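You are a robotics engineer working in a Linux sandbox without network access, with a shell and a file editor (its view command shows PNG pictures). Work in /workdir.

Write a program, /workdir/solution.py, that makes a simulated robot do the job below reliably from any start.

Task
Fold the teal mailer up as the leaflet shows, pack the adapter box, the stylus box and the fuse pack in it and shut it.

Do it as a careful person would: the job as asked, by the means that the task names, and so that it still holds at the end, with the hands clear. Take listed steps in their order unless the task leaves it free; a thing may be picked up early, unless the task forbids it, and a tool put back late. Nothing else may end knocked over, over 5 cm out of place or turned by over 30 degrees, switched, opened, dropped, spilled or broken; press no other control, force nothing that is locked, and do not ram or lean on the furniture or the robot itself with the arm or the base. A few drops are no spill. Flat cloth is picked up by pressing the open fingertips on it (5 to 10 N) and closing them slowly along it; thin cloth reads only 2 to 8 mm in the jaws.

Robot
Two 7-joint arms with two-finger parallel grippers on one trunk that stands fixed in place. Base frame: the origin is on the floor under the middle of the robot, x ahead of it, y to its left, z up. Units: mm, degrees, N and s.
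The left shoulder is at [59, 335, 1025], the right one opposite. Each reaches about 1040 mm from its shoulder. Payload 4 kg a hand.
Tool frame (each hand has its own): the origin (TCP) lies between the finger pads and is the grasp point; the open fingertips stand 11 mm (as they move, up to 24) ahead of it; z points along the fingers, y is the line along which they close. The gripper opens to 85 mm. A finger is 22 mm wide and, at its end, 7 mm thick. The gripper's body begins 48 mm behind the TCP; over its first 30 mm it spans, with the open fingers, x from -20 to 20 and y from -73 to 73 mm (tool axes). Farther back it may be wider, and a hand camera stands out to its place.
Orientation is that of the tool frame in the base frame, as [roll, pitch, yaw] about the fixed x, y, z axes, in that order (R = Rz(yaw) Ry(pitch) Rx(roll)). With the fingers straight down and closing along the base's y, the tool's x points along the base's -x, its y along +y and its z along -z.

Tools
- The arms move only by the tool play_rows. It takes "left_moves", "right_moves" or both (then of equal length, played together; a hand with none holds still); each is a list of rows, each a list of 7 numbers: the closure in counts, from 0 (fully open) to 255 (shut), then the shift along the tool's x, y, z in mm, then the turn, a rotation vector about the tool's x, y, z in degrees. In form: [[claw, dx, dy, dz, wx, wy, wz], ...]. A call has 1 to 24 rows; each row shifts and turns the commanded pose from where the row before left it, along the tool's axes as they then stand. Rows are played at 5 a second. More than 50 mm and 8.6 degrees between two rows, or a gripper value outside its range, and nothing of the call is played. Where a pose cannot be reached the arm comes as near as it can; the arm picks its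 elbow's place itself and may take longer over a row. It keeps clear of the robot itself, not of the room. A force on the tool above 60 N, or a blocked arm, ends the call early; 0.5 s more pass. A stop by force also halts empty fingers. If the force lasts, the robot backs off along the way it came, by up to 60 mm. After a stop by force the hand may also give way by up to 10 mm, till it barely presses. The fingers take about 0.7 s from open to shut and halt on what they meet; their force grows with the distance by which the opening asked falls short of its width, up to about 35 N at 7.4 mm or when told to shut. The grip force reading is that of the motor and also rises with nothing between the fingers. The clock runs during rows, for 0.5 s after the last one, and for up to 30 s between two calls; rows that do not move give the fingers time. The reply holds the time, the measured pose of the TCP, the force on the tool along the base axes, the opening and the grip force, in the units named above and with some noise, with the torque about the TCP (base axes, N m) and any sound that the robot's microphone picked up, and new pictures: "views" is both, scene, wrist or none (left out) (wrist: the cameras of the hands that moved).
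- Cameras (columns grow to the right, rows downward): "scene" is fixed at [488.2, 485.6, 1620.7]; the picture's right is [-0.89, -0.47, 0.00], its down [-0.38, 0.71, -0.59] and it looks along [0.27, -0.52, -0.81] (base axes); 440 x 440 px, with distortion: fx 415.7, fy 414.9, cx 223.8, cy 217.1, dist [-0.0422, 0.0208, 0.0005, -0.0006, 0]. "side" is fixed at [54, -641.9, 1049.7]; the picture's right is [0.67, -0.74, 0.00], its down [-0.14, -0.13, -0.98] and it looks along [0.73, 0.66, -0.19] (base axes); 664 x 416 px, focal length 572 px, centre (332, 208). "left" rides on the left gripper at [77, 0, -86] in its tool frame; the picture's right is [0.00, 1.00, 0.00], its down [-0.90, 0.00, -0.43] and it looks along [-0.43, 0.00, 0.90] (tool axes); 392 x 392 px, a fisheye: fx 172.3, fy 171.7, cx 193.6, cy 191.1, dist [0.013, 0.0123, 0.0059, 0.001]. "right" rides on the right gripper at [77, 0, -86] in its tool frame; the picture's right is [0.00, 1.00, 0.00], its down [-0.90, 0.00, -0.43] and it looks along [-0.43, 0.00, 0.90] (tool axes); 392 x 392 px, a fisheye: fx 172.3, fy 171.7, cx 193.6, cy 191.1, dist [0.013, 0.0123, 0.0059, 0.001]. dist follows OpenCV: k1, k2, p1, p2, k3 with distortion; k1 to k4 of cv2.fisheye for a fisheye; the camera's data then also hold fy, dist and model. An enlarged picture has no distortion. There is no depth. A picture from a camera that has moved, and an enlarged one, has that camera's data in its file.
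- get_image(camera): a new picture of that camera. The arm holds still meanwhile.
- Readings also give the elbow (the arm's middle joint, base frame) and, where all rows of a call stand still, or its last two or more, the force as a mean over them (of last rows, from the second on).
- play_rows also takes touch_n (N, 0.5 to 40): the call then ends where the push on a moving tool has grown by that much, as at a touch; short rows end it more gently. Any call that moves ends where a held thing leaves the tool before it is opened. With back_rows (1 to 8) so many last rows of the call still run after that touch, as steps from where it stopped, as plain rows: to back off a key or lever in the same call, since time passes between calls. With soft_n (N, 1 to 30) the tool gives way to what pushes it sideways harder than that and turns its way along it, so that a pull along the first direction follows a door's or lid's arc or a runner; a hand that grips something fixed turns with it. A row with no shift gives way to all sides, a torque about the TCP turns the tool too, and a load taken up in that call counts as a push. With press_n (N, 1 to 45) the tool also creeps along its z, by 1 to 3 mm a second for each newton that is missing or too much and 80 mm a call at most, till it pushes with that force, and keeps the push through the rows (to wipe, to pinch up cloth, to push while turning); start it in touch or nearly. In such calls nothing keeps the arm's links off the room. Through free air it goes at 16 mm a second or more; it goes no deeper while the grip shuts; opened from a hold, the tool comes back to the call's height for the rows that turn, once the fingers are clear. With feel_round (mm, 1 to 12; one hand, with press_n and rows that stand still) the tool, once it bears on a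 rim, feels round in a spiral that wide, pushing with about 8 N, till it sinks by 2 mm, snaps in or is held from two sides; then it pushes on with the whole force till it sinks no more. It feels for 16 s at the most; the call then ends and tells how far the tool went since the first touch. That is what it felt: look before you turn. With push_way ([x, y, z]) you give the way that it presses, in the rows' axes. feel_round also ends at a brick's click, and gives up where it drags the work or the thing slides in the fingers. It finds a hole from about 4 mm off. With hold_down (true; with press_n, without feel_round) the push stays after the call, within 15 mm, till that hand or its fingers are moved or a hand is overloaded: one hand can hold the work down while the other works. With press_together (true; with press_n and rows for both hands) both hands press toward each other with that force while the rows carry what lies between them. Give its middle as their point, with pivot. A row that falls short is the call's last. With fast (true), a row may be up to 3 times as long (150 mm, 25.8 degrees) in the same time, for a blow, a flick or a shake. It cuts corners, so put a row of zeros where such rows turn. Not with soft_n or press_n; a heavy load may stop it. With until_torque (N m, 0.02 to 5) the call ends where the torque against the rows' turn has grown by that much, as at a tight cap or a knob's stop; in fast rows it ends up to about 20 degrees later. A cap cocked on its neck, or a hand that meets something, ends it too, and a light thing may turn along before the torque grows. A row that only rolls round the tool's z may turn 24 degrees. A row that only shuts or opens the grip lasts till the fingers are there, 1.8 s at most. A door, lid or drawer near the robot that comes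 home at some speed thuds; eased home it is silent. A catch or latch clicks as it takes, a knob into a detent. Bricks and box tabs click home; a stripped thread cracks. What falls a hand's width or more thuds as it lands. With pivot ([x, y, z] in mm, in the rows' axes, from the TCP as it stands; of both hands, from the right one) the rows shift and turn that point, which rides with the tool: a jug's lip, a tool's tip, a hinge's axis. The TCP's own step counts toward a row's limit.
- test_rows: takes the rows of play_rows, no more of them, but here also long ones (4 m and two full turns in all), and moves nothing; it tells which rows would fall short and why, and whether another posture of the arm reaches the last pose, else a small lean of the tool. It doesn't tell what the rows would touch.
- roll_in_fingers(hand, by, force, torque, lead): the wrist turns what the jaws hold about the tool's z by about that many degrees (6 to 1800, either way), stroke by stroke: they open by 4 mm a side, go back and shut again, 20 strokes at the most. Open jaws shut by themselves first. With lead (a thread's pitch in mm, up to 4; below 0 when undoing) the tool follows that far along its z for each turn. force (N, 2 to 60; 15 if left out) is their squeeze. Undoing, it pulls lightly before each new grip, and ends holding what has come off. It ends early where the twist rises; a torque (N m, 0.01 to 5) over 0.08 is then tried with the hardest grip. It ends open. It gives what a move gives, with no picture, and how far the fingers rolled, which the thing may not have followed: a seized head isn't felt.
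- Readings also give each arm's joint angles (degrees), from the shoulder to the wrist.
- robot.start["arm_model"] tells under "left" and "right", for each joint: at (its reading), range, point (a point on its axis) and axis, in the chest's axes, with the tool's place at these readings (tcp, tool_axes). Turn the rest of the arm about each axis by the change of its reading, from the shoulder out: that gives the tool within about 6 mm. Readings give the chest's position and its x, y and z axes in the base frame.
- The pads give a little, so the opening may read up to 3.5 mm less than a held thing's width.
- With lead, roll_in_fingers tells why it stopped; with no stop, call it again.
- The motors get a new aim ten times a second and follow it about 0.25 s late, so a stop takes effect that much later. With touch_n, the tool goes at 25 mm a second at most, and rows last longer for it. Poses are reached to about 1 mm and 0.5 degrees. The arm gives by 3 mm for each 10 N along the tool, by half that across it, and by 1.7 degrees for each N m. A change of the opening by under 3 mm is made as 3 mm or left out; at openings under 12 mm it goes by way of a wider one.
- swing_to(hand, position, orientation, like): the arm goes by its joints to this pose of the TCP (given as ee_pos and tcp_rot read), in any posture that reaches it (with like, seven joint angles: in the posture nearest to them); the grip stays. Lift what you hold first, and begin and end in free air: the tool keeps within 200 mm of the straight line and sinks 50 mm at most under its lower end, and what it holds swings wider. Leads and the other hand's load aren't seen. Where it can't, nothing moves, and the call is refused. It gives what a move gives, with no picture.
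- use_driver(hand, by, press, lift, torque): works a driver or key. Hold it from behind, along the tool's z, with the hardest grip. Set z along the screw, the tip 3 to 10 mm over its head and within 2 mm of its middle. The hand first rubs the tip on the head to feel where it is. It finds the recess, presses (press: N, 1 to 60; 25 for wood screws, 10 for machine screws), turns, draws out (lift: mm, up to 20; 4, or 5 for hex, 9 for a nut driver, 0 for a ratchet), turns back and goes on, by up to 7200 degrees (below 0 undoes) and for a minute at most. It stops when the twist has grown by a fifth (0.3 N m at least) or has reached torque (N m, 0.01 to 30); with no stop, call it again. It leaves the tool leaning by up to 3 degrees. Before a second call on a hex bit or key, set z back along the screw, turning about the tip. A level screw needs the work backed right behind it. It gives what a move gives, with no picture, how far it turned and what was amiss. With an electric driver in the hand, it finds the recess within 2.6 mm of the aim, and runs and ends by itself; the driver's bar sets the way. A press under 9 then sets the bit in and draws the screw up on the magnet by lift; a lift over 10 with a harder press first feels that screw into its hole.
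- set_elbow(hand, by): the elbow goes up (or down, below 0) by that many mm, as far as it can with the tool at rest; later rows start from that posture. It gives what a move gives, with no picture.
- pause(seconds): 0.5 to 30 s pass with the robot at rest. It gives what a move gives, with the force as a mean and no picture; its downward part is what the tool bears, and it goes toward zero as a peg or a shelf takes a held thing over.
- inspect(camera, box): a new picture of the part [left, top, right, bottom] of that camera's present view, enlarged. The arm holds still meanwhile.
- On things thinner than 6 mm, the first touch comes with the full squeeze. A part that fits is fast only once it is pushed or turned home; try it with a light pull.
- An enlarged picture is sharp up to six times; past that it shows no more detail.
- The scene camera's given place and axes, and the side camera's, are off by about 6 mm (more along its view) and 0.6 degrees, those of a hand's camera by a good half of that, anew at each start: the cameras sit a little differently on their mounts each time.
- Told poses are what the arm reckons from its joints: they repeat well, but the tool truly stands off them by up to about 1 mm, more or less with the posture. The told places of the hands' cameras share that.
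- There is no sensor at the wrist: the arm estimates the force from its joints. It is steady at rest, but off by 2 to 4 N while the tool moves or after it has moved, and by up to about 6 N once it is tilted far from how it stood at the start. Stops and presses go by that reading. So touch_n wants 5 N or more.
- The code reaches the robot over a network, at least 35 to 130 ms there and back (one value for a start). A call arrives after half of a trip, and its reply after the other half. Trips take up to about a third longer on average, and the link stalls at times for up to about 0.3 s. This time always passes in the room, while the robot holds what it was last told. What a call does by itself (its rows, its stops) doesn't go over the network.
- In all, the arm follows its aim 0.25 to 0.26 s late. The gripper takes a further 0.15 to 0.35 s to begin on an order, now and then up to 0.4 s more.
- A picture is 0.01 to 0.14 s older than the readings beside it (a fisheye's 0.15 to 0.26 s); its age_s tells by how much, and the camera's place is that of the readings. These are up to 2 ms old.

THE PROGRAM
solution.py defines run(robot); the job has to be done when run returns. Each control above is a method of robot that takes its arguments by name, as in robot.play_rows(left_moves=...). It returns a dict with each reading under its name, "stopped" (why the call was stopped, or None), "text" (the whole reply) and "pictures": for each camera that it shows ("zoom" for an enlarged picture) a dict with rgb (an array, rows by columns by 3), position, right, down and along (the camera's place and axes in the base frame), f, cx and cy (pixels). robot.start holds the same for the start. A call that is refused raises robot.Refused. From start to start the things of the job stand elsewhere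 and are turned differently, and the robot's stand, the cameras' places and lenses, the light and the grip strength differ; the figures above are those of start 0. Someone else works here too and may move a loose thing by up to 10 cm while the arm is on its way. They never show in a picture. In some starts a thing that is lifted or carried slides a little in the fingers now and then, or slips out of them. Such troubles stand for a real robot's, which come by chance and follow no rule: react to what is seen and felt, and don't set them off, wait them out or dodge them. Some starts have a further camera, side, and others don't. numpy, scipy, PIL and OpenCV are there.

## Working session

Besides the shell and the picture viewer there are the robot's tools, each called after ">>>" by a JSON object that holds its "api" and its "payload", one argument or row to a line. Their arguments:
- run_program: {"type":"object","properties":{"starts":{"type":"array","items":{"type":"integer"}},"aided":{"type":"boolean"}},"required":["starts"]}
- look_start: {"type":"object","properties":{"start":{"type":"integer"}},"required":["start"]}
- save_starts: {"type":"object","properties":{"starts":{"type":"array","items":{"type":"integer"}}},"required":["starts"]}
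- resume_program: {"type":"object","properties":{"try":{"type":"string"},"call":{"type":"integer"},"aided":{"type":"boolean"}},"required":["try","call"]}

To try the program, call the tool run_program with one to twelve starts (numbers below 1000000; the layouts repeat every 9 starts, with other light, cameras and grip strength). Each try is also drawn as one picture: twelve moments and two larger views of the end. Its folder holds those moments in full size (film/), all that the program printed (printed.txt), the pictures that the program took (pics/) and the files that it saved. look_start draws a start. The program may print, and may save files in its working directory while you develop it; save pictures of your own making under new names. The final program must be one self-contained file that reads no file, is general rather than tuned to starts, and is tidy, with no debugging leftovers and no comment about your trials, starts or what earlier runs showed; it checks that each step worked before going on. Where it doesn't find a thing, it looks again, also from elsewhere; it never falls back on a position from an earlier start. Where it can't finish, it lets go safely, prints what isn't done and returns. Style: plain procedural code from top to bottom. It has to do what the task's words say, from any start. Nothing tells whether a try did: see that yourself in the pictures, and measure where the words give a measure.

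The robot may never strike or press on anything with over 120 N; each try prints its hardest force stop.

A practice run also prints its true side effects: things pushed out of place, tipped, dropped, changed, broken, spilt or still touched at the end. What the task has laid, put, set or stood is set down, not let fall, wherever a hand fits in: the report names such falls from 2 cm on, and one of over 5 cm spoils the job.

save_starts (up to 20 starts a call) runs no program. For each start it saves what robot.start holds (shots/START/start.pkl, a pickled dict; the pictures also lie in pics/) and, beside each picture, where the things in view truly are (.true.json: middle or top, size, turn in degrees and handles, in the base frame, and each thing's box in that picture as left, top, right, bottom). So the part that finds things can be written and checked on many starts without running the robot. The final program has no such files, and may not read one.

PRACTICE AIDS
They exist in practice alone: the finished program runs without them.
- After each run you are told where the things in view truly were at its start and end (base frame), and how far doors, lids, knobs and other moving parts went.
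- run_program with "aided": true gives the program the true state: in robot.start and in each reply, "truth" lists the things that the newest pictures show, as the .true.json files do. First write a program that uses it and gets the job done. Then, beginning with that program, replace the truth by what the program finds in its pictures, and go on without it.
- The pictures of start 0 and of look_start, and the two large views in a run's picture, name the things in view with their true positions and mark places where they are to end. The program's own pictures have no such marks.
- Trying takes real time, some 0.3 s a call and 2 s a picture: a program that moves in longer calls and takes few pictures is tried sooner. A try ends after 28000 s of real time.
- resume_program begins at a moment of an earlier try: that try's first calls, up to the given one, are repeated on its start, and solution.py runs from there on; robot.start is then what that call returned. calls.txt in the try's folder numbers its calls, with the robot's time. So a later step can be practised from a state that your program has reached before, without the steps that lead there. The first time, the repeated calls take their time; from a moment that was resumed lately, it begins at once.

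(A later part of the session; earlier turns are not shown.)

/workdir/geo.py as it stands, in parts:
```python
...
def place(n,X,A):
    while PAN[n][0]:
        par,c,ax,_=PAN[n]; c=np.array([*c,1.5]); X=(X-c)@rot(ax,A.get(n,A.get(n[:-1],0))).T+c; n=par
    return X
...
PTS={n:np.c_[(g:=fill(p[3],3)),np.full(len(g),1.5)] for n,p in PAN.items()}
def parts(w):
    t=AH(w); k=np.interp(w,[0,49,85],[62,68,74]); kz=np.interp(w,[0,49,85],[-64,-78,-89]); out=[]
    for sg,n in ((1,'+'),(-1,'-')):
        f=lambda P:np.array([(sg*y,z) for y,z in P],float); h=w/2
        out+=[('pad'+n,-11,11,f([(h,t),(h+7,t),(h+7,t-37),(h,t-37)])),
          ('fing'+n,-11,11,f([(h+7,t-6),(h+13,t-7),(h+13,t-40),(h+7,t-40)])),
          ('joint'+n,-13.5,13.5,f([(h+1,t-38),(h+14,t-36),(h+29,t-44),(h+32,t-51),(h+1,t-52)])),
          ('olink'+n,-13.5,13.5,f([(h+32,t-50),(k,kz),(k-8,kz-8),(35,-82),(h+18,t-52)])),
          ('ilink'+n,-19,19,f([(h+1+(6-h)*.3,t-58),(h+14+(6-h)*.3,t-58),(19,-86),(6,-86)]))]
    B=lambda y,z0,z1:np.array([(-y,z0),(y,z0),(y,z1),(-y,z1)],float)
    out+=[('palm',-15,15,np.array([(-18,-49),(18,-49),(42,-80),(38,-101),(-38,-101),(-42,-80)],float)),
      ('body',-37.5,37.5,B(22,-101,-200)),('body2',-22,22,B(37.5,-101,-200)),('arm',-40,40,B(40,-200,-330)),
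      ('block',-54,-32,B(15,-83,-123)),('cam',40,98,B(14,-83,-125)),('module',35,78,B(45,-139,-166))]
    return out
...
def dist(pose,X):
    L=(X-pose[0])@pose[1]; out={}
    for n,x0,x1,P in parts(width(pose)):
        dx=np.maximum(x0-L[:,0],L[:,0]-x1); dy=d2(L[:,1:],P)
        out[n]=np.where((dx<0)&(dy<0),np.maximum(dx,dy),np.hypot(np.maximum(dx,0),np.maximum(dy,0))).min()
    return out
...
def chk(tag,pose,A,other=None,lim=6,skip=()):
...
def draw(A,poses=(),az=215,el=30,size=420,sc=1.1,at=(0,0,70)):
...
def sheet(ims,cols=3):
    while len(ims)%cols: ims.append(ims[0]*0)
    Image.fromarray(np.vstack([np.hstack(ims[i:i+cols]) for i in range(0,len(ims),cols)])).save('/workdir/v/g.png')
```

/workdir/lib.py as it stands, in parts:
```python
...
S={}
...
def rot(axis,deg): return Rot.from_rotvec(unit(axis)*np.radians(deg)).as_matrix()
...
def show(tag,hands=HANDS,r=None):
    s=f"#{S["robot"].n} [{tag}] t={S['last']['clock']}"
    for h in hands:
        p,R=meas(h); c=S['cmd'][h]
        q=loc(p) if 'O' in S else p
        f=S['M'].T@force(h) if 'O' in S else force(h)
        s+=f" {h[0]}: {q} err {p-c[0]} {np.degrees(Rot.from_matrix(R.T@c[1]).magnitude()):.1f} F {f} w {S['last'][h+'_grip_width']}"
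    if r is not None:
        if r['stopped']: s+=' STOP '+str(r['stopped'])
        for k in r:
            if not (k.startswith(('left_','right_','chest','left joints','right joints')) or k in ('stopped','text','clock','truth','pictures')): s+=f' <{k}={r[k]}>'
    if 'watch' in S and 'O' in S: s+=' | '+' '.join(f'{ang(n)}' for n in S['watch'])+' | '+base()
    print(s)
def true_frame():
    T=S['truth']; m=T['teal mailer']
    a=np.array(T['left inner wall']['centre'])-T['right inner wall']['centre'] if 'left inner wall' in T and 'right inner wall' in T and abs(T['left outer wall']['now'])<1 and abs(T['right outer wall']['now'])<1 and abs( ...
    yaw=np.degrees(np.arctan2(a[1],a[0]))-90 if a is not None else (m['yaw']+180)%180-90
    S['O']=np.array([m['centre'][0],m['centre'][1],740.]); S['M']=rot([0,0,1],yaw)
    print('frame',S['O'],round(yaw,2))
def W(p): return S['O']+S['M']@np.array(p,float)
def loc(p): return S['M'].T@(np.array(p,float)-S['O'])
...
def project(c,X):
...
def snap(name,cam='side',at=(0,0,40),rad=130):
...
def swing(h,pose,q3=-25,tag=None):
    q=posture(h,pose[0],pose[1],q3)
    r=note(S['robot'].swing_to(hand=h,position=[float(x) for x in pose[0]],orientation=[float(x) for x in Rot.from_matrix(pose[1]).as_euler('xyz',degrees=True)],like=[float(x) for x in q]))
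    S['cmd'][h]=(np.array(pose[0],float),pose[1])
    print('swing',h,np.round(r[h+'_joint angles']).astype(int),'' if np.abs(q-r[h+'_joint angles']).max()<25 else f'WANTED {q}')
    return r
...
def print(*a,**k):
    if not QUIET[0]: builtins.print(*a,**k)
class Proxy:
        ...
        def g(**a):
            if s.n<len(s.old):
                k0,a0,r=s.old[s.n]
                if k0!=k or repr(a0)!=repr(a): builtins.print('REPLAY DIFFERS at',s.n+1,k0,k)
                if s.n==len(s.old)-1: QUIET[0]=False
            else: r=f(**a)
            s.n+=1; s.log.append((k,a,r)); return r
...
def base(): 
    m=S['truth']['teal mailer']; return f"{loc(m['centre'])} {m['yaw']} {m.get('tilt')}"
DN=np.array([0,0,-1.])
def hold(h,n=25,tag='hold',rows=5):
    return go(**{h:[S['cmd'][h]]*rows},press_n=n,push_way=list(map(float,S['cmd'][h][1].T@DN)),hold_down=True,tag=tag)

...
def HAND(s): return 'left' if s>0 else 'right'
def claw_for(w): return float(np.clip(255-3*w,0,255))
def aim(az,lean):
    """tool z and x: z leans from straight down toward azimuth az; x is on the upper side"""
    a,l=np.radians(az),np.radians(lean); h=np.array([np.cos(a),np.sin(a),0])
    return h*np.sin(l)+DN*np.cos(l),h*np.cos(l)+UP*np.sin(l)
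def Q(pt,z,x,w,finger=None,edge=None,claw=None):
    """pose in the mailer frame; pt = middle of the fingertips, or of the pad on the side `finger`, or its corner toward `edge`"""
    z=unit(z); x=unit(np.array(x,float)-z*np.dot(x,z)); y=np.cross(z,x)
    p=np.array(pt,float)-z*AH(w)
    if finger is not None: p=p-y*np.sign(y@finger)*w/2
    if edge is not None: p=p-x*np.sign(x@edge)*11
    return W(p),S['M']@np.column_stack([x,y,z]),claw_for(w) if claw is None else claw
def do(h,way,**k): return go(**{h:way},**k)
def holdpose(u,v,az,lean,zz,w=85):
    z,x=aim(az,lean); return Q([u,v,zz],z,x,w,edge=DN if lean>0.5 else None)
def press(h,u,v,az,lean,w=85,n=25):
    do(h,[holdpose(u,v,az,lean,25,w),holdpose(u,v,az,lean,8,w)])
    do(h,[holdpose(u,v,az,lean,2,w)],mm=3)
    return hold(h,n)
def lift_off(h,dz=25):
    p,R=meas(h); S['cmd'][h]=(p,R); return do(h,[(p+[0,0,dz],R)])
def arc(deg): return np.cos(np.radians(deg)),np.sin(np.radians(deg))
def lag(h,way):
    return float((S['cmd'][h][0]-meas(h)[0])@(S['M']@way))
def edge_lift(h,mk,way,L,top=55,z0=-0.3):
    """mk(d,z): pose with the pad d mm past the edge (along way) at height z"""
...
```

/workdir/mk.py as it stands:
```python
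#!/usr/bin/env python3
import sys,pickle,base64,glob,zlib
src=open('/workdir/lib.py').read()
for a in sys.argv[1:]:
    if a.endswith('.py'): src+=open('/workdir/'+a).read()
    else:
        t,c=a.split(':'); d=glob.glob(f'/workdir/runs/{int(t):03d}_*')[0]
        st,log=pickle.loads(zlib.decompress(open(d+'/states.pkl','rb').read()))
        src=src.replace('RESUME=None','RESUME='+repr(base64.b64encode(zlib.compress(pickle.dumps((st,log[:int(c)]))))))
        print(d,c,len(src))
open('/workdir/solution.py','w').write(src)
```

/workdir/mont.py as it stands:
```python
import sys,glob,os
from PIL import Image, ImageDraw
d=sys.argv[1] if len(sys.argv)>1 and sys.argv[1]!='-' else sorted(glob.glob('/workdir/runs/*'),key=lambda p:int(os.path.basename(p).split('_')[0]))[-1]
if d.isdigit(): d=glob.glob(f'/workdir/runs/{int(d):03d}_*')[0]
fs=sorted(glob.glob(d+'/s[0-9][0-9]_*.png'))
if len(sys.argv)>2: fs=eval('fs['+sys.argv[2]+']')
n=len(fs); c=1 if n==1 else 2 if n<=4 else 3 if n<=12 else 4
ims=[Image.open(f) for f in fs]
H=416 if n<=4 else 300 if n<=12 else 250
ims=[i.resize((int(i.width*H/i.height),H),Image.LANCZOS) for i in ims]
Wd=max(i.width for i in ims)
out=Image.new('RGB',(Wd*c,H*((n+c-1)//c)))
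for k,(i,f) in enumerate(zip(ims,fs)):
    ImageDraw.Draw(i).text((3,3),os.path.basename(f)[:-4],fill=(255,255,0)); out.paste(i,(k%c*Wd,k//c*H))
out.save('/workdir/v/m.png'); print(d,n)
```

```bash
cd /workdir; cut -c1-250 runs/030_start4/printed.txt | head -16; python3 mont.py
```

```text
  angles walls {'back wall': 77, 'front wall': 75, 'left back ear': -8, 'left front ear': -1, 'left lid wing': 49, 'left outer wall': 3, 'lid': 1, 'right back ear': 20, 'right front ear': -1, 'right outer wall': 2, 'right wall top': 2} base [29.4 -5.
swing left [-16  48 -26  76 -13  59  97] 
#46 [hold] t=110.5 l: [  1.8 156.   17.7] err [ 1.8 -0.1  0.6] 0.1 F [-7.4  0.2 34.4] w 86.0 | 74.7 -1.3 | [1. 1. 2.] -92.0 0
swing right [-27  66 -32  81 -51  47 112] 
#48 [at] t=116.4 r: [  79.4 -134.5   36.5] err [ 0.4 -1.3 -0.1] 0.1 F [ 1.5 -0.3  1. ] w 0.0 | 8.2 74.7 | [0. 0. 2.] -92.0 0
#49 [110] t=119.7 r: [  18.8 -104.7   53.1] err [ 0.3  0.7 -0.1] 0.2 F [ 1.9 -1.1  0.5] w 0.0 | 112.2 74.7 | [-1. -0.  4.] -93.0 2
#50 [full] t=121.2 r: [ 31.1 -81.1  50. ] err [-0.4  0.4  0.4] 0.3 F [1.4 0.1 1.5] w 0.0 | 147.4 63.7 | [-1. -0.  2.] -93.0 0
#51 [rest] t=124.6 r: [   3.1 -178.3  144.5] err [-0.2  0.3  0. ] 0.5 F [1.3 0.1 1.1] w 0.0 | 75.5 63.7 | [-1. -0.  2.] -93.0 0
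#53 [at] t=128.1 r: [ -90.8 -130.1   42.1] err [-0.5  0.4 -0.3] 0.3 F [ 0.1 -0.1  1.6] w 0.0 | -0.7 74.7 | [-1. -0.  2.] -93.0 0
#54 [110] t=130.5 r: [ -29.2 -111.6   58.9] err [ 0.6 -7.1  0.1] 0.5 F [ -3.7 -10.2   3.6] w 0.0 | 34.8 108.6 | [9.9 3.3 7. ] -89.0 3
#55 [full] t=131.7 r: [-39.4 -85.7  57. ] err [-1.1  0.7  0.4] 0.3 F [-1.   0.4  1.4] w 0.0 | 15.0 100.6 | [13.9  4.5  2. ] -88.0 0
#56 [rest] t=135.0 r: [ -46.6 -171.5  160.6] err [-0.3  0.7 -0.4] 0.1 F [1.  0.2 1.5] w 0.0 | 15.4 75.0 | [14.9  4.5  2. ] -87.0 0
  angles ears {'back wall': 64, 'front wall': 75, 'left back ear': -6, 'left front ear': -1, 'left inner wall': 21, 'left lid wing': 48, 'left wall top': 5, 'right back ear': 76, 'right front ear': 15, 'right inner wall': 1, 'right wall top': 1} base
swing right [ -8  47 -26  80 -14  51  87] 
#64 [hold] t=146.1 r: [   2.9 -155.1   14.9] err [ 2.9  0.8 -2.2] 0.8 F [-6.2 -3.3 35.8] w 86.5 | 15.4 74.9 | [14.9  3.5  2. ] -87.0 0
swing left [-30  70 -26  63 -40  66  92] 
/workdir/runs/030_start4 3
```

View /workdir/v/m.png

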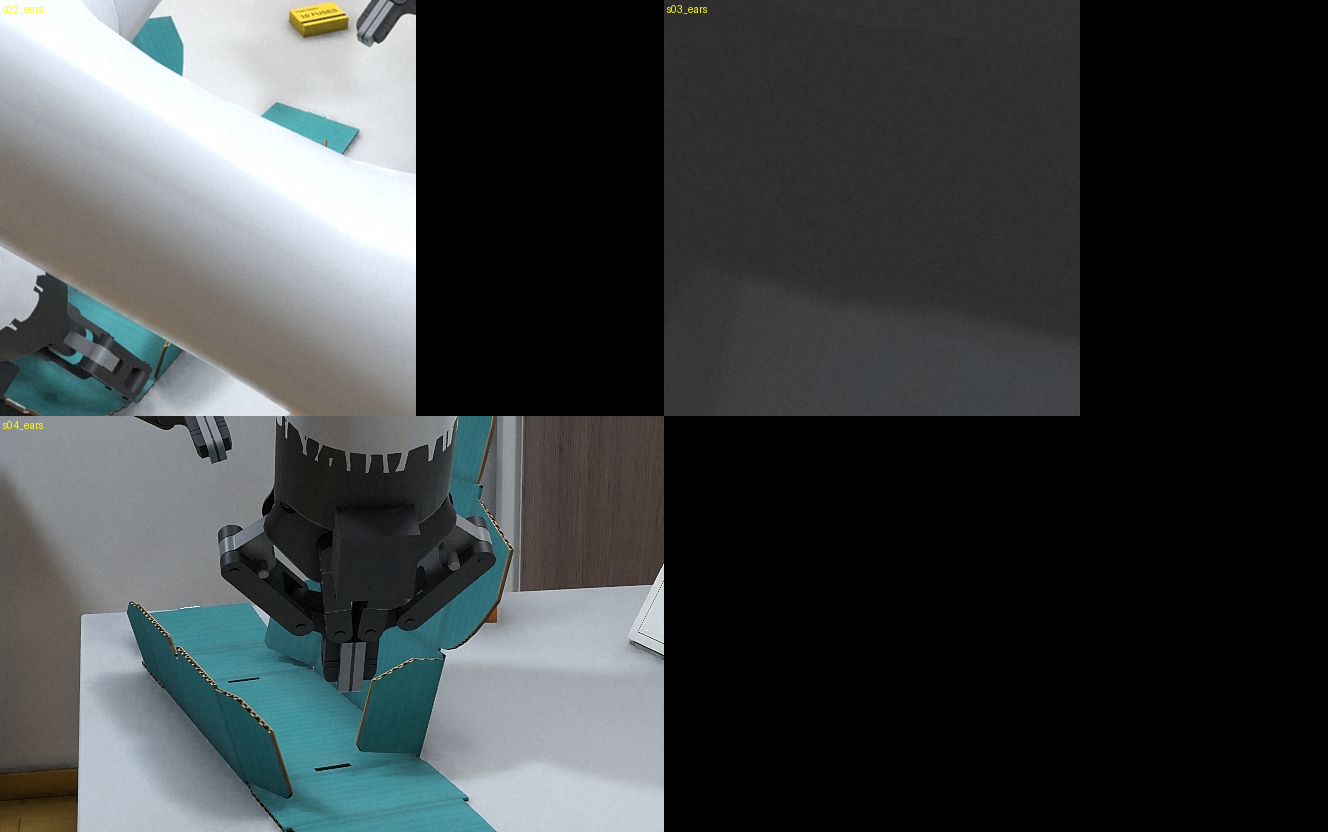

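```bash
cd /workdir
cat > t2.py <<'EOF'
from geo import *
import pickle,json
rows=[]
for k in range(9):
    st=pickle.load(open(f'shots/{k}/start.pkl','rb')); T=json.load(open(f'shots/{k}/pics/000_scene.true.json')); T=T if isinstance(T,list) else T['things']
    m=T[0] if T[0]['name']=='teal mailer' else [t for t in T if t['name']=='teal mailer'][0]
    xs=np.arange(430,560,0.5); out=[]
    for cam in ('scene','left','right'):
        c=st['pictures'][cam]; r=[]
        for y in (-300,-200,200,280):
            X=np.stack(np.meshgrid(xs,y+np.arange(-15,16,3.),[740.],indexing='ij'),-1).reshape(-1,3); p=project(c,X).astype(np.float32).reshape(len(xs),-1,2)
            im=cv2.remap(c['rgb'].astype(np.float32),p[...,0],p[...,1],cv2.INTER_LINEAR).mean(1); g=im[:,2]; d=np.convolve(g,[1,1,1,0,-1,-1,-1],'valid')
            r.append(xs[d.argmax()+3] if d.max()>25 else 0)
        out.append(r)
    print(k,m['centre'][:2],m['yaw']+90,out)
EOF
python3 t2.py | sed 's/np.float64//g;s/[()]//g'
```

```text
0 [615.0, 56.0] -9.0 [[0, 0, 530.0, 531.0], [527.0, 519.0, 518.5, 518.5], [527.5, 527.0, 516.0, 522.5]]
1 [596.0, 66.0] 11.0 [[0, 487.5, 484.5, 484.5], [477.0, 474.0, 477.5, 477.5], [478.0, 477.5, 478.0, 478.5]]
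2 [615.0, -17.0] 8.0 [[476.5, 475.5, 472.5, 472.5], [480.5, 480.5, 472.0, 479.0], [480.5, 481.0, 481.5, 482.0]]
3 [598.0, -29.0] 0.0 [[492.5, 492.0, 487.5, 488.0], [479.5, 482.0, 464.5, 466.0], [485.5, 486.0, 484.0, 484.0]]
4 [612.0, 42.0] 10.0 [[478.0, 478.5, 470.5, 481.5], [478.0, 477.0, 475.0, 478.5], [478.5, 478.0, 481.0, 482.0]]
5 [609.0, -61.0] 11.0 [[470.5, 470.5, 479.5, 481.0], [481.5, 481.0, 478.0, 478.0], [474.0, 471.0, 467.0, 468.5]]
6 [624.0, -121.0] 23.0 [[488.5, 488.5, 487.5, 488.0], [474.5, 476.0, 477.0, 476.5], [477.0, 477.0, 477.5, 478.0]]
7 [630.0, -44.0] 2.0 [[477.0, 476.0, 511.0, 0], [480.5, 480.0, 479.0, 479.5], [480.5, 480.0, 481.0, 482.0]]
8 [611.0, -17.0] -9.0 [[479.5, 479.0, 477.0, 478.0], [474.5, 474.5, 473.5, 475.0], [477.0, 479.0, 480.0, 481.5]]
```

```bash
cd /workdir; cat > poses.py <<'EOF'
def up(p,dz,back=0): return (p[0]+[0,0,dz]-p[1][:,2]*back,)+tuple(p[1:])
def wide(p,w): return p[0],p[1],claw_for(w)
def about(pose,point,axis,deg):
    Rr=rot(S['M']@axis,deg); c=W(point)
    return (c+Rr@(pose[0]-c),Rr@pose[1])+tuple(pose[2:])
def wall_axes(f,th):
    c,sn=arc(th); return np.array([f*51.5,0,1.5]),np.array([f*c,0,sn]),np.array([-f*sn,0,c])
def fork(s,f,th,a,b,w):
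    """tip of the inner pad at a outward of the ear's hinge and b inside the wall"""
    psi,el,e=(18,24,22) if f>0 else (0,58,22)
    o,E,N=wall_axes(f,th); c,sn=arc(psi); ce,se=arc(el)
    z=(-s*V*c-N*sn)*ce-E*se
    return Q(o+s*V*(90+a)+N*b+E*e,z,E if f>0 else s*V,w,finger=N)
def ear_way(s,f,th):
    if f>0: P=[(70,-30,32),(32,-30,32),(32,-5,32),(27,12,32),(14,25,32),(0,28,32),(-14,24,32),(-26,20,32),(-27,11,22)]
    else: P=[(70,-26,34),(38,-26,34),(38,-5,34),(33,10,34),(22,23,34),(8,29,34),(-4,29,34),(-14,25,30),(-18,15,19),(-19,8,10)]
    return [fork(s,f,th,*p) for p in P]
def basehold(u,v,h,w,lean=0):
    z,x=aim(0,lean); return Q([u,v,h],z,-x,w,edge=DN if lean else None)
def stick(s,u,v,h,lean=45):
    z,x=aim(-25*s,lean); return Q([u,v,h],z,s*V,0)
def front_on(s,t,v,r=47):
    c,sn=arc(t); return stick(s,-51.5-r*c-7.5*sn,v,1.5+r*sn-7.5*c,45-12*np.clip((t-90)/40,0,1))
def side(s,psi,e):
    c,sn=arc(psi); ce,se=arc(e)
    return np.array([sn*ce,-s*c*ce,-se]),np.array([c,s*sn,0])
def back_at(s,u,v,h,psi,e): return Q([u,s*v,h],*side(s,psi,e),0,edge=-U)
def back_on(s,t,r=47):
    c,sn=arc(t); return back_at(s,51.5+r*c+2.5*sn,55-35*np.clip((t-90)/30,0,1),1.5+r*sn-2.5*c+4*np.clip((t-90)/50,0,1),-10,28+22*np.clip((t-90)/30,0,1))
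def wallpad(s,v,h,tilt,w,finger,u=-8,claw=None):
    z=rot(U,-s*tilt)@DN; return Q([u,s*v,h],z,-U,w,finger=finger*s*V,claw=claw)
ROLL=[(205,86,25,50),(186,80,25,50),(160,90,25,50),(135,99,25,50),(108,105,25,50),(88,106,25,50),(70,100,25,50),(56,86,25,50),(48,68,25,50),(47,54,20,50),(52,42,14,44),(60,32,8,36),(70,25,4,26),(78,22,0,17)]
EOF
cat > t1.py <<'EOF'
from geo import *
exec(open('poses.py').read())
def follow(tag,way,A,n,hold,al=0,lim=7):
    for i,p in enumerate(way):
        hit=lambda a:min(dist(p,place(n,PTS[n],{**A,n:a})).values())<1.5
        while al<180 and (hit(al) or i>1 and hit(al+10)): al+=2
        chk(f'{tag} {i} {al}',p,{**A,n:al},hold,lim=lim,skip=[n])
s=1; A={'front':75,'back':75,'wingL':26}
H=basehold(22,-30,3,85,8); chk('hold',H,{**A,'front':144},lim=12)
for t in (30,90,120,144): chk(f'front {t}',front_on(1,t,45),{**A,'front':t},H)
follow('bear',ear_way(1,1,75),A,'bearL',H)
follow('fear',ear_way(1,-1,75),{**A,'bearL':85},'fearL',H)
print('back push'); H=holdpose(0,-148,90,45,3)
for a,p in [(34,(165,160,42,20,25)),(34,(165,110,42,20,25)),(34,(165,60,42,20,25)),(45,(110,58,42,8,25)),(66,(80,55,42,-5,25))]: chk(str(p),back_at(1,*p),{'back':a,'wingL':26},H)
for t in (90,120,144): chk(t,back_on(1,t),{'back':t,'wingL':26},H)
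chk('h',H,{'back':144},lim=15)
EOF
python3 t1.py
```

```text
hold base:pad+ 0; back:pad+ 7; lid:block 4; bearR:fing- 11; outerR:fing- 10
front 30 front:pad+ -5
front 90 front:fing+ -0; HAND:olink+ 40
front 120 front:pad+ 1; HAND:block 20
front 144 front:pad+ 3; HAND:block 2
bear 0 0 low:joint- 9
bear 1 0 low:joint- 9
bear 2 18 low:joint- 15
bear 3 48 low:joint- 20
bear 4 78 
bear 5 104 back:pad- 5
bear 6 132 back:pad- 3; HAND:pad+ 29
bear 7 150 back:pad- 3; wingL:cam 0; low:joint- 22; HAND:pad+ 19
bear 8 166 back:pad- 2; wingL:cam -2; HAND:pad+ 20
fear 0 0 
fear 1 0 
fear 2 18 
fear 3 44 
fear 4 70 
fear 5 96 front:pad- 4
fear 6 118 front:pad- 4
fear 7 136 front:pad- 4
fear 8 154 front:pad- 3
fear 9 168 front:pad- 1
back push
(165, 160, 42, 20, 25) 
(165, 110, 42, 20, 25) 
(165, 60, 42, 20, 25) lid:joint+ 1; wingL:palm -11
(110, 58, 42, 8, 25) lid:fing+ -4; wingL:palm -10
(80, 55, 42, -5, 25) back:fing+ 2; lid:joint+ -1; wingL:olink+ -9; bearL:ilink- 2
90 back:pad+ 1; lid:fing+ 1; wingL:joint+ 3; bearL:joint- 5
120 back:pad- 1
144 back:pad- 2
h bearR:pad+ 3; fearR:pad- 11; outerR:pad- 0; topR:pad+ 6; innerR:pad+ 11
```

```bash
cd /workdir; python3 - <<'EOF'
s=open('geo.py').read()
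s=s.replace("('cam',40,98,B(14,-83,-125))","('cam0',37,68,B(8,-102,-126)),('cam1',66,76,B(15,-91,-116)),('cam2',76,93,B(15,-83,-114)),('cam3',93,100,B(15,-92,-106))")
open('geo.py','w').write(s)
s=open('poses.py').read()
s=s.replace("psi,el,e=(18,24,22) if f>0","psi,el,e=(18,24,26) if f>0").replace("aim(-25*s,lean)","aim(-35*s,lean)")
open('poses.py','w').write(s)
EOF
cat > t1.py <<'EOF'
from geo import *
exec(open('poses.py').read())
def follow(tag,way,A,n,hold,al=0,lim=7):
    for i,p in enumerate(way):
        hit=lambda a:min(dist(p,place(n,PTS[n],{**A,n:a})).values())<1.5
        while al<180 and (hit(al) or i>1 and hit(al+10)): al+=2
        chk(f'{tag} {i} {al}',p,{**A,n:al},hold,lim=lim,skip=[n])
if __name__=='__main__':
  s=1; A={'front':75,'back':75,'wingL':26}
  H=basehold(22,-30,3,80,11); chk('hold',H,{**A,'front':144},lim=12)
  for t in (120,144): chk(f'front {t}',front_on(1,t,50),{**A,'front':t},H)
  for w in (0,26): follow('bear',ear_way(1,1,75),{**A,'wingL':w},'bearL',H,lim=12)
  A={'front':75,'back':75,'fear':85,'bear':85}
  H=basehold(0,-45,3,0,0); chk('H',H,{**A,'outerR':90,'topR':90,'innerR':90},lim=12)
  ims=[]; t=46
  for v,h,tilt,w in ROLL:
    p=wallpad(1,v,h,tilt,w,-1)
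    B=lambda t:{**A,'outerL':min(t,90),'topL':max(0,t-90)/2,'innerL':max(0,t-90)/2}
    hit=lambda t:min(dist(p,place('innerL',PTS['innerL'],B(t))).values())<1.5
    while t<270 and (hit(t) or hit(t+8)): t+=2
    chk(f'{v,h} {t}',p,B(t),H,skip=['innerL']); ims.append(draw(B(t),[p,H],az=180,el=0,size=300,sc=0.9,at=(0,70,130)))
  sheet(ims[::2]+ims[-1:],4)
EOF
python3 t1.py
```

```text
hold base:pad+ 0; front:joint+ 11; back:pad+ 8; lid:block 11; outerR:fing- 12
front 120 front:pad+ -1; HAND:block 21
front 144 front:pad+ 2; HAND:olink+ 17
bear 0 0 low:joint- 13
bear 1 0 low:joint- 13
bear 2 18 low:joint- 19
bear 3 48 
bear 4 78 
bear 5 104 back:pad- 5
bear 6 132 back:pad- 3; HAND:pad+ 30
bear 7 152 back:pad- 3; wingL:cam2 10; HAND:pad+ 20
bear 8 166 back:pad- 2; wingL:cam2 6; HAND:pad+ 22
bear 0 0 low:joint- 13
bear 1 0 low:joint- 13
bear 2 18 low:joint- 19
bear 3 48 
bear 4 78 
bear 5 104 back:pad- 5
bear 6 132 back:pad- 3; HAND:pad+ 30
bear 7 152 back:pad- 3; wingL:cam2 2; HAND:pad+ 20
bear 8 166 back:pad- 2; wingL:cam2 1; HAND:pad+ 22
H base:pad+ 0; outerR:olink- 4; topR:olink- -1; innerR:olink- -1
(205, 86) 46 
(186, 80) 50 
(160, 90) 62 
(135, 99) 76 
(108, 105) 88 
(88, 106) 110 
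(70, 100) 134 
(56, 86) 158 HAND:fing- 31
(48, 68) 184 fearL:pad+ -2; outerL:pad+ -1; topL:pad+ 6; HAND:fing- 25
(47, 54) 202 fearL:pad+ -1; outerL:pad+ -1; HAND:joint- 23
(52, 42) 218 fearL:pad+ -1; outerL:pad+ -0; HAND:joint- 17
(60, 32) 234 fearL:pad+ 0; outerL:pad+ 1; topL:pad+ 6; HAND:olink- 17
(70, 25) 250 bearL:pad+ 5; fearL:pad+ 0; outerL:pad+ 1; topL:joint+ 5; HAND:olink- 18
(78, 22) 262 bearL:pad+ 5; fearL:pad+ -1; outerL:pad+ -0; topL:joint+ 1; HAND:olink- 16
```

View /workdir/v/g.png

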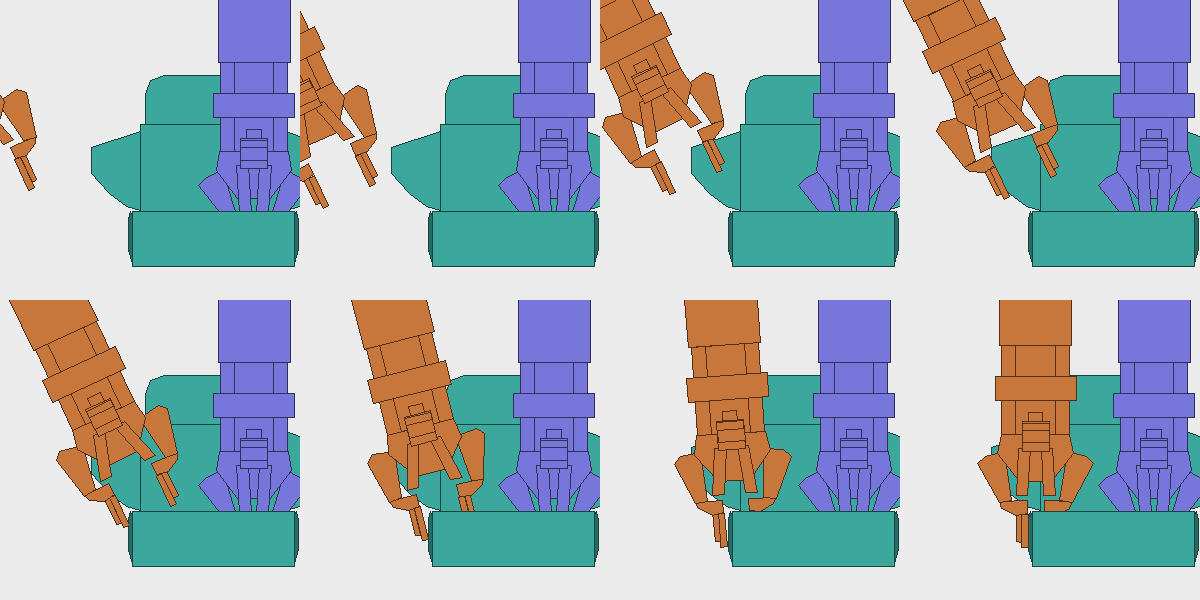

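```bash
cd /workdir; python3 - <<'EOF'
s=open('poses.py').read()
s=s.replace("(18,24,26) if f>0","(18,21,28) if f>0").replace("(-26,20,32),(-27,11,22)","(-23,21,32),(-24,12,22)")
s=s.replace("(70,100,25,50),(56,86,25,50),(48,68,25,50),(47,54,20,50),(52,42,14,44)","(70,100,25,58),(56,86,25,58),(50,68,25,58),(49,54,20,56),(53,42,14,46)")
s=s.replace("(205,86,25,50),(186,80,25,50),(160,90,25,50),(135,99,25,50),(108,105,25,50),(88,106,25,50)","(215,84,25,58),(186,80,25,58),(160,90,25,58),(135,99,25,58),(108,105,25,58),(88,106,25,58)")
open('poses.py','w').write(s)
s=open('lib.py').read()
s=s.replace('''s+=f" {h[0]}: {q} err {p-c[0]} {np.degrees(Rot.from_matrix(R.T@c[1]).magnitude()):.1f} F {f} w {S['last'][h+'_grip_width']}"''','''I=lambda x:','.join(str(int(round(k))) for k in x)
        s+=f" {h[0]} {I(q)} e {I(S['M'].T@(p-c[0]) if 'O' in S else p-c[0])} F {I(f)} w{S['last'][h+'_grip_width']:.0f}"''')
s=s.replace('''return f"{loc(m['centre'])} {m['yaw']} {m.get('tilt')}"''','''return ','.join(str(int(round(k))) for k in loc(m['centre']))+f" y{m['yaw']+90:.0f} t{m.get('tilt')}"''')
s=s.replace("    print('swing',h,np.round","    if np.abs(q-r[h+'_joint angles']).max()>25 or S.get('verbose'): print('swing',h,np.round")
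s=s.replace('''t={S['last']['clock']}"''','''{S['last']['clock']:.0f}s"''')
open('lib.py','w').write(s)
EOF
cat > st2.py <<'EOF'
def refit():
    m=S['truth']['teal mailer']
    S['O']=np.array([m['centre'][0],m['centre'][1],740.]); S['M']=rot([0,0,1],(m['yaw']+180)%180-90)
def wingpad(s,v,h,tilt=3,w=85,claw=None):
    z,x=aim(0,15); Rr=rot(U,-tilt*s)
    return Q([173,s*v,h],Rr@z,Rr@x,w,finger=s*V,edge=DN,claw=claw)
def wing_lift(s):
    a,b=HAND(s),HAND(-s); S['watch']=[a+' lid wing','lid','back wall']
    swing(b,holdpose(165,-40*s,55*s,40,120))
    swing(a,wingpad(s,145,120))
    press(b,165,-40*s,55*s,40,n=35)
    refit()
    edge_lift(a,lambda d,h:wingpad(s,135-d,h),-s*V,53.5,top=52)
    def on(t,r,off=0,**k):
        c,sn=arc(t); return wingpad(s,81.5+r*c+(1.5+off)*sn,1.5+r*sn-(1.5+off)*c,**k)
    do(a,[wingpad(s,146,40,35,50),wingpad(s,144,7,35,50),wingpad(s,132,7,35,50)],tag='under')
    do(a,[on(33,42,tilt=35,w=50),on(45,33,tilt=35,w=50),on(55,25,tilt=35,w=50)],mm=6,tag='55')
    do(a,[on(55,25,tilt=35,w=30)]*2+[on(55,25,tilt=35,w=12)]*2+[on(55,25,tilt=35,w=3,claw=255)]*4,tag='pinch')
    lift_off(b,30)
def pull(s,v,edge,over=24):
    a=HAND(s); p,R=S['cmd'][a]; dx=W([-114.5,v,0])[0]+over-edge+3
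    do(a,[(p+[-dx,0,0],R)],mm=8,tag='pull'); refit()
def lid_raise(s):
    a,b=HAND(s),HAND(-s)
    do(b,[holdpose(0,-142*s,90*s,45,60)])
    press(b,0,-142*s,90*s,45,n=40); refit()
    p0=S['cmd'][a]
    do(a,[about(p0,[51.5,0,1.5],-V,t) for t in np.arange(6,85,6)],tag='roll')
    do(a,[about(p0,[51.5,0,1.5],-V,t) for t in np.arange(76,43,-8)],tag='back')
    p,R=S['cmd'][a]
    do(a,[(p,R,150)]*3+[(p-R[:,2]*60,R,150)],tag='off')
def back_push(s):
    a=HAND(s); S['watch']=['back wall','lid',a+' back ear',a+' lid wing']; refit()
    at=lambda *p:back_at(s,*p)
    swing(a,at(170,200,110,20,25))
    do(a,[at(175,170,40,20,22),at(175,65,34,20,22)],tag='under')
    do(a,[at(115,62,38,8,22),at(80,55,42,-5,25),at(60,55,44,-10,28)],mm=10,tag='80')
    do(a,[back_on(s,t) for t in range(90,139,6)],tag='138')
    for t in (165,): do(a,[back_on(s,t-18),back_on(s,t-10),back_on(s,t-5),back_on(s,t)],tag=str(t))
    do(a,[back_on(s,t) for t in range(158,87,-10)]+[at(80,55,44,-10,28),at(95,170,70,-10,28),at(95,220,120,-10,28)],tag='rel')
def base_hold(h,u,v,w,lean=0,n=40,far=True):
    if far: swing(h,basehold(u-15,v,170,w,lean))
    do(h,[basehold(u-15,v,100,w,lean),basehold(u,v,30,w,lean),basehold(u,v,9,w,lean)])
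    do(h,[basehold(u,v,2,w,lean)],mm=3); hold(h,n); refit()
def leave(h,s):
    lift_off(h,70); do(h,[(S['cmd'][h][0]+S['M']@[-20,90*s,70],S['cmd'][h][1])])
def front_wall(s,v):
    a=HAND(s); S['watch']=['front wall',a+' front ear']
    swing(a,stick(s,-160,v,110))
    do(a,[stick(s,-150,v,-14),stick(s,-106,v,-26)],tag='under')
    do(a,[stick(s,-106,v,8)],mm=8,tag='up')
    do(a,[front_on(s,t,v) for t in range(26,139,8)],tag='138')
    do(a,[front_on(s,t,v) for t in (147,155,160,165)],tag='165')
    do(a,[front_on(s,t,v) for t in range(158,69,-11)]+[stick(s,-100,v+20*s,90)],tag='rel')
def ear(s,f):
    a=HAND(s); wall='back wall' if f>0 else 'front wall'; n=a+(' back ear' if f>0 else ' front ear'); S['watch']=[n,wall]
    way=ear_way(s,f,75)
    swing(a,up(way[0],50,40))
    do(a,way[:2],tag='at')
    do(a,way[2:5],mm=10,tag='75')
    do(a,way[5:8],mm=10,tag='135')
    do(a,way[8:]+way[-1:]*2,mm=8,tag='full')
    do(a,way[7:4:-1]+[up(way[5],10,60),up(way[5],50,70)],mm=20,tag='rest')
def side_wall(s):
    a=HAND(s); S['watch']=[a+' outer wall',a+' wall top',a+' inner wall','front wall','back wall',a+' front ear',a+' back ear']
    mk=lambda d,h:wallpad(s,224-d,h,3,85,1,u=-24)
    swing(a,mk(-10,130))
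    do(a,[mk(-9,20),mk(-7,6)]); do(a,[mk(-5,-0.3)]*2,mm=3); d=6
    for i in range(4):
        do(a,[mk(d,-0.3)],mm=3,tag='in'); c=lag(a,-s*V)
        if c>3.3: break
        d+=max(2,2*(4-c))
    L=130.5
    at=lambda t,k=1:mk(d-(1-k)*c+L-L*arc(t)[0]-1.5*arc(t)[1],-0.3+L*arc(t)[1])
    do(a,[at(t) for t in (1.5,3,5,8,12,16,21,27)]+[at(34,.8),at(41,.6),at(48,.4),at(55,.2)],tag='lift')
    do(a,[mk(224-v,h) for v,h in ((150,106),(130,106),(110,106),(95,106))],tag='90')
    do(a,[mk(224-v,h) for v,h in ((130,106),(170,104),(205,125))]+[wallpad(s,215,135,25,58,-1)],tag='off')
    way=[wallpad(s,v,h,tilt,w,-1) for v,h,tilt,w in ROLL]
    do(a,way[:6],mm=20,tag='over')
    do(a,way[6:9],mm=10,tag='flat')
    snap('flat',cam='side',at=(0,s*70,50),rad=110)
    do(a,way[9:12],mm=8,tag='down')
    do(a,way[12:]+way[-1:],mm=6,tag='17')
    do(a,[wallpad(s,85,22,0,10,-1,claw=255)]*5,tag='shut')
    snap('shut',cam='side',at=(0,s*70,50),rad=110)
def stage1(s,edge=479):
    a,b=HAND(s),HAND(-s)
    true_frame()
    wing_lift(s)
    pull(s,50*s,edge)
    lid_raise(s)
    back_push(s)
    leave(b,-s); base_hold(b,22,-30*s,80,11)
    front_wall(s,50*s)
def main(robot):
    stage1(1)
    ear(1,-1); ear(1,1)
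    leave('right',-1); base_hold('left',0,12,70,5)
    ear(-1,-1); ear(-1,1)
    lift_off('left',10); do('left',[basehold(0,12,14,0,5)]*4); base_hold('left',0,42,0,0,far=False)
    side_wall(-1)
    do('right',[wallpad(-1,75,22,0,30,-1)]*3+[wallpad(-1,75,120,0,30,-1)],tag='open')
    snap('end',cam='side',at=(0,-40,50),rad=130)
EOF
./mk.py poses.py st2.py
```

```text
(no output)
```

>>> {"api": "run_program", "payload": {
  "starts": [4],
  "aided": true
}}

```text
start 4: the program crashed; ended at 99 s after 41 calls; force stops 0; side effects: post box is still touched; post box back is still touched; picture: runs/031_start4/film.png
truly, at the start (base frame, mm): teal mailer middle [612.0, 42.0, 741.0], turned -80.0 degrees; adapter box middle [686.0, 264.0, 748.0], turned -105.0 degrees; teal mailer inside top [616.0, 43.0, 743.0], turned -80.0 degrees; stylus box middle [774.0, 272.0, 748.0], turned -94.0 degrees; fuse pack middle [736.0, -339.0, 748.0], turned -124.0 degrees; teal mailer right front ear middle [550.0, -82.0, 741.0], turned to -0.0 degrees (shut 90.0, open 0.0); teal mailer right wall top middle [639.0, -115.0, 741.0], turned to -0.0 degrees (shut 90.0, open 0.0); teal mailer left inner wall middle [579.0, 233.0, 741.0], turned to -0.0 degrees (shut 90.0, open 0.0); teal mailer right outer wall middle [633.0, -81.0, 741.0], turned to -0.0 degrees (shut 90.0, open 0.0); teal mailer left front ear middle [512.0, 139.0, 741.0], turned to -0.0 degrees (shut 90.0, open 0.0); teal mailer right inner wall middle [645.0, -149.0, 741.0], turned to -0.0 degrees (shut 90.0, open 0.0); teal mailer left wall top middle [585.0, 200.0, 741.0], turned to -0.0 degrees (shut 90.0, open 0.0); teal mailer left outer wall middle [591.0, 166.0, 741.0],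 turned to -0.0 degrees (shut 90.0, open 0.0); teal mailer front wall middle [530.0, 28.0, 741.0], turned to 0.0 degrees (shut 90.0, open 0.0); teal mailer right back ear middle [711.0, -55.0, 741.0], turned to 0.0 degrees (shut 90.0, open 0.0); teal mailer left back ear middle [673.0, 167.0, 741.0], turned to 0.0 degrees (shut 90.0, open 0.0)
truly, at the end (base frame, mm): teal mailer middle [562.0, 38.0, 742.0], turned -75.0 degrees; adapter box middle [699.0, 189.0, 748.0], turned -99.0 degrees; teal mailer inside top [566.0, 39.0, 743.0], turned -75.0 degrees; stylus box middle [774.0, 272.0, 748.0], turned -94.0 degrees; fuse pack middle [736.0, -339.0, 748.0], turned -124.0 degrees; teal mailer back wall middle [642.0, 60.0, 748.0], turned to 11.4 degrees (shut 90.0, open 0.0); teal mailer right back ear middle [670.0, -49.0, 747.0], turned to -0.2 degrees (shut 90.0, open 0.0); teal mailer lid middle [718.0, 81.0, 765.0], turned to 1.3 degrees (shut 90.0, open 0.0); teal mailer right outer wall middle [595.0, -82.0, 742.0], turned to 1.3 degrees (shut 90.0, open 0.0); teal mailer front wall middle [501.0, 22.0, 771.0], turned to 67.8 degrees (shut 90.0, open 0.0); teal mailer left front ear middle [471.0, 130.0, 769.0], turned to -1.4 degrees (shut 90.0, open 0.0); teal mailer right lid wing middle [746.0, -21.0, 765.0], turned to 0.2 degrees (shut 90.0, open 0.0); teal mailer right wall top middle [604.0, -116.0, 743.0], turned to 1.0 degrees (shut 90.0, open 0.0); teal mailer left back ear middle [610.0, 168.0, 748.0], turned to 1.1 degrees (shut 90.0, open 0.0); teal mailer right front ear middle [531.0, -87.0, 769.0], turned to -1.4 degrees (shut 90.0, open 0.0); teal mailer left outer wall middle [529.0, 159.0, 742.0], turned to 1.0 degrees (shut 90.0, open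 0.0)
truly, parts that move: teal mailer right front ear turns from 90 (shut) to 0 (open) degrees: -0 at the start, -4.4 to 3.1 on the way, -1.4 at the end; teal mailer right wall top turns from 90 (shut) to 0 (open) degrees: -0 at the start, -0.9 to 2.1 on the way, 1 at the end; teal mailer left inner wall turns from 90 (shut) to 0 (open) degrees: -0 at the start, -0 to -0 on the way, -0 at the end; teal mailer right outer wall turns from 90 (shut) to 0 (open) degrees: -0 at the start, -0.2 to 4.2 on the way, 1.3 at the end; teal mailer left front ear turns from 90 (shut) to 0 (open) degrees: -0 at the start, -1.5 to -0 on the way, -1.4 at the end; teal mailer right inner wall turns from 90 (shut) to 0 (open) degrees: -0 at the start, -0 to 1.3 on the way, 1 at the end; teal mailer left wall top turns from 90 (shut) to 0 (open) degrees: -0 at the start, -0.1 to -0 on the way, -0.1 at the end; teal mailer left outer wall turns from 90 (shut) to 0 (open) degrees: -0 at the start, -0.5 to 2.3 on the way, 1 at the end
 w5 | 53.4 0.0 -0.0 | -22,-14,2 y17 t0
#19 [hold] 43s r -2,-142,16 e -2,0,-1 F -10,-3,40 w86 | 54.3 0.7 -0.1 | -12,16,2 y12 t0
#20 [roll] 47s l 24,115,132 e 1,3,2 F 3,3,3 w3 | 52.6 12.5 -0.1 | -8,3,5 y15 t2
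#21 [back] 48s l 113,115,120 e 1,3,1 F 0,3,4 w3 | 51.9 9.6 33.7 | -5,2,7 y14 t3
#22 [off] 50s l 69,146,144 e 0,1,1 F 0,0,3 w35 | 28.1 9.6 27.7 | -5,2,2 y14 t0
#24 [under] 58s l 180,92,46 e 2,2,3 F 1,4,8 w0 | 29.7 2.8 0.1 46.9 | 0,0,4 y14 t1
#25 [80] 61s l 78,78,56 e 3,4,1 F 2,3,1 w0 | 75.5 2.8 1.4 40.4 | -2,0,6 y14 t3
#26 [138] 63s l 35,35,58 e 3,2,1 F 2,1,2 w0 | 96.7 4.8 1.2 32.6 | -25,-8,2 y23 t0
#27 [165] 64s l 25,34,44 e 5,0,5 F 4,0,6 w0 | 119.7 2.5 1.2 28.5 | -26,-8,1 y23 t0
#28 [rel] 69s l 110,238,131 e 1,-1,0 F 1,0,1 w0 | 53.7 2.2 1.1 28.4 | -28,-8,2 y24 t0
#34 [hold] 80s r 33,-28,14 e 2,2,-3 F -10,-4,36 w87 | 9.1 1.2 1.1 28.3 | -28,-8,2 y24 t0
#36 [under] 90s l -121,60,-9 e 0,0,0 F -2,0,0 w0 | 0.2 0.0 | 1,1,2 y24 t0
#37 [up] 91s l -121,60,25 e 0,0,0 F -3,1,0 w0 | 5.2 0.0 | 3,1,9 y24 t8
#38 [138] 95s l -45,63,57 e -12,5,-2 F -20,9,4 w0 | 78.7 -1.5 | 17,6,11 y16 t10
#39 [165] 96s l -23,58,42 e -4,0,1 F -8,2,4 w0 | 134.9 -1.4 | 17,7,2 y15 t0
#40 [rel] 99s l -114,80,107 e 0,0,0 F 1,-1,1 w0 | 67.8 -1.4 | 17,7,2 y15 t0
calls 40 real 166
Traceback (most recent call last):
  File "solution.py", line 188, in run
    try: main(px)
         ~~~~^^^^
  File "solution.py", line 372, in main
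    ear(1,-1); ear(1,1)
    ~~~^^^^^^
  File "solution.py", line 333, in ear
    swing(a,up(way[0],50,40))
    ~~~~~^^^^^^^^^^^^^^^^^^^^
  File "solution.py", line 157, in swing
    r=note(S['robot'].swing_to(hand=h,position=[float(x) for x in pose[0]],orientation=[float(x) for x in Rot.from_matrix(pose[1]).as_euler('xyz',degrees=True)],like=[float(x) for x in q]))
           ~~~~~~~~~~~~~~~~~~~^^^^^^^^^^^^^^^^^^^^^^^^^^^^^^^^^^^^^^^^^^^^^^^^^^^^^^^^^^^^^^^^^^^^^^^^^^^^^^^^^^^^^^^^^^^^^^^^^^^^^^^^^^^^^^^^^^^^^^^^^^^^^^^^^^^^^^^^^^^^^^^^^^^^^^^^^^^^^^
  File "solution.py", line 178, in g
    else: r=f(**a)
            ~^^^^^
Refused: it found no way there; nothing moved
```

```bash
cd /workdir; head -9 runs/031_start4/printed.txt | cut -c1-200
```

```text
frame [612.  42. 740.] 9.8
#5 [hold] 20s r 168,-38,17 e 3,1,0 F -9,-3,31 w86 | 0.1 0.1 -0.1 | 2,2,2 y10 t0
#8 [in] 25s l 182,92,16 e 2,7,0 F -1,8,2 w86 | 0.0 0.1 -0.1 | 1,0,2 y10 t0
#9 [lift] 28s l 181,70,57 e 0,0,0 F -1,2,1 w85 | 18.7 0.1 -0.1 | 1,0,2 y10 t0
#11 [under] 30s l 178,125,40 e 0,1,0 F 0,0,0 w50 | 18.7 0.1 -0.1 | 1,0,2 y10 t0
#12 [55] 32s l 178,90,55 e 0,0,0 F 1,0,2 w51 | 53.7 0.1 -0.1 | 1,0,2 y10 t0
#13 [pinch] 34s l 178,111,44 e 0,0,1 F 3,0,2 w3 | 55.2 0.1 -0.1 | 1,0,2 y10 t0
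#15 [pull] 37s l 140,119,44 e 3,1,0 F 3,-1,3 w5 | 53.4 0.0 -0.0 | -22,-14,2 y17 t0
#19 [hold] 43s r -2,-142,16 e -2,0,-1 F -10,-3,40 w86 | 54.3 0.7 -0.1 | -12,16,2 y12 t0
```

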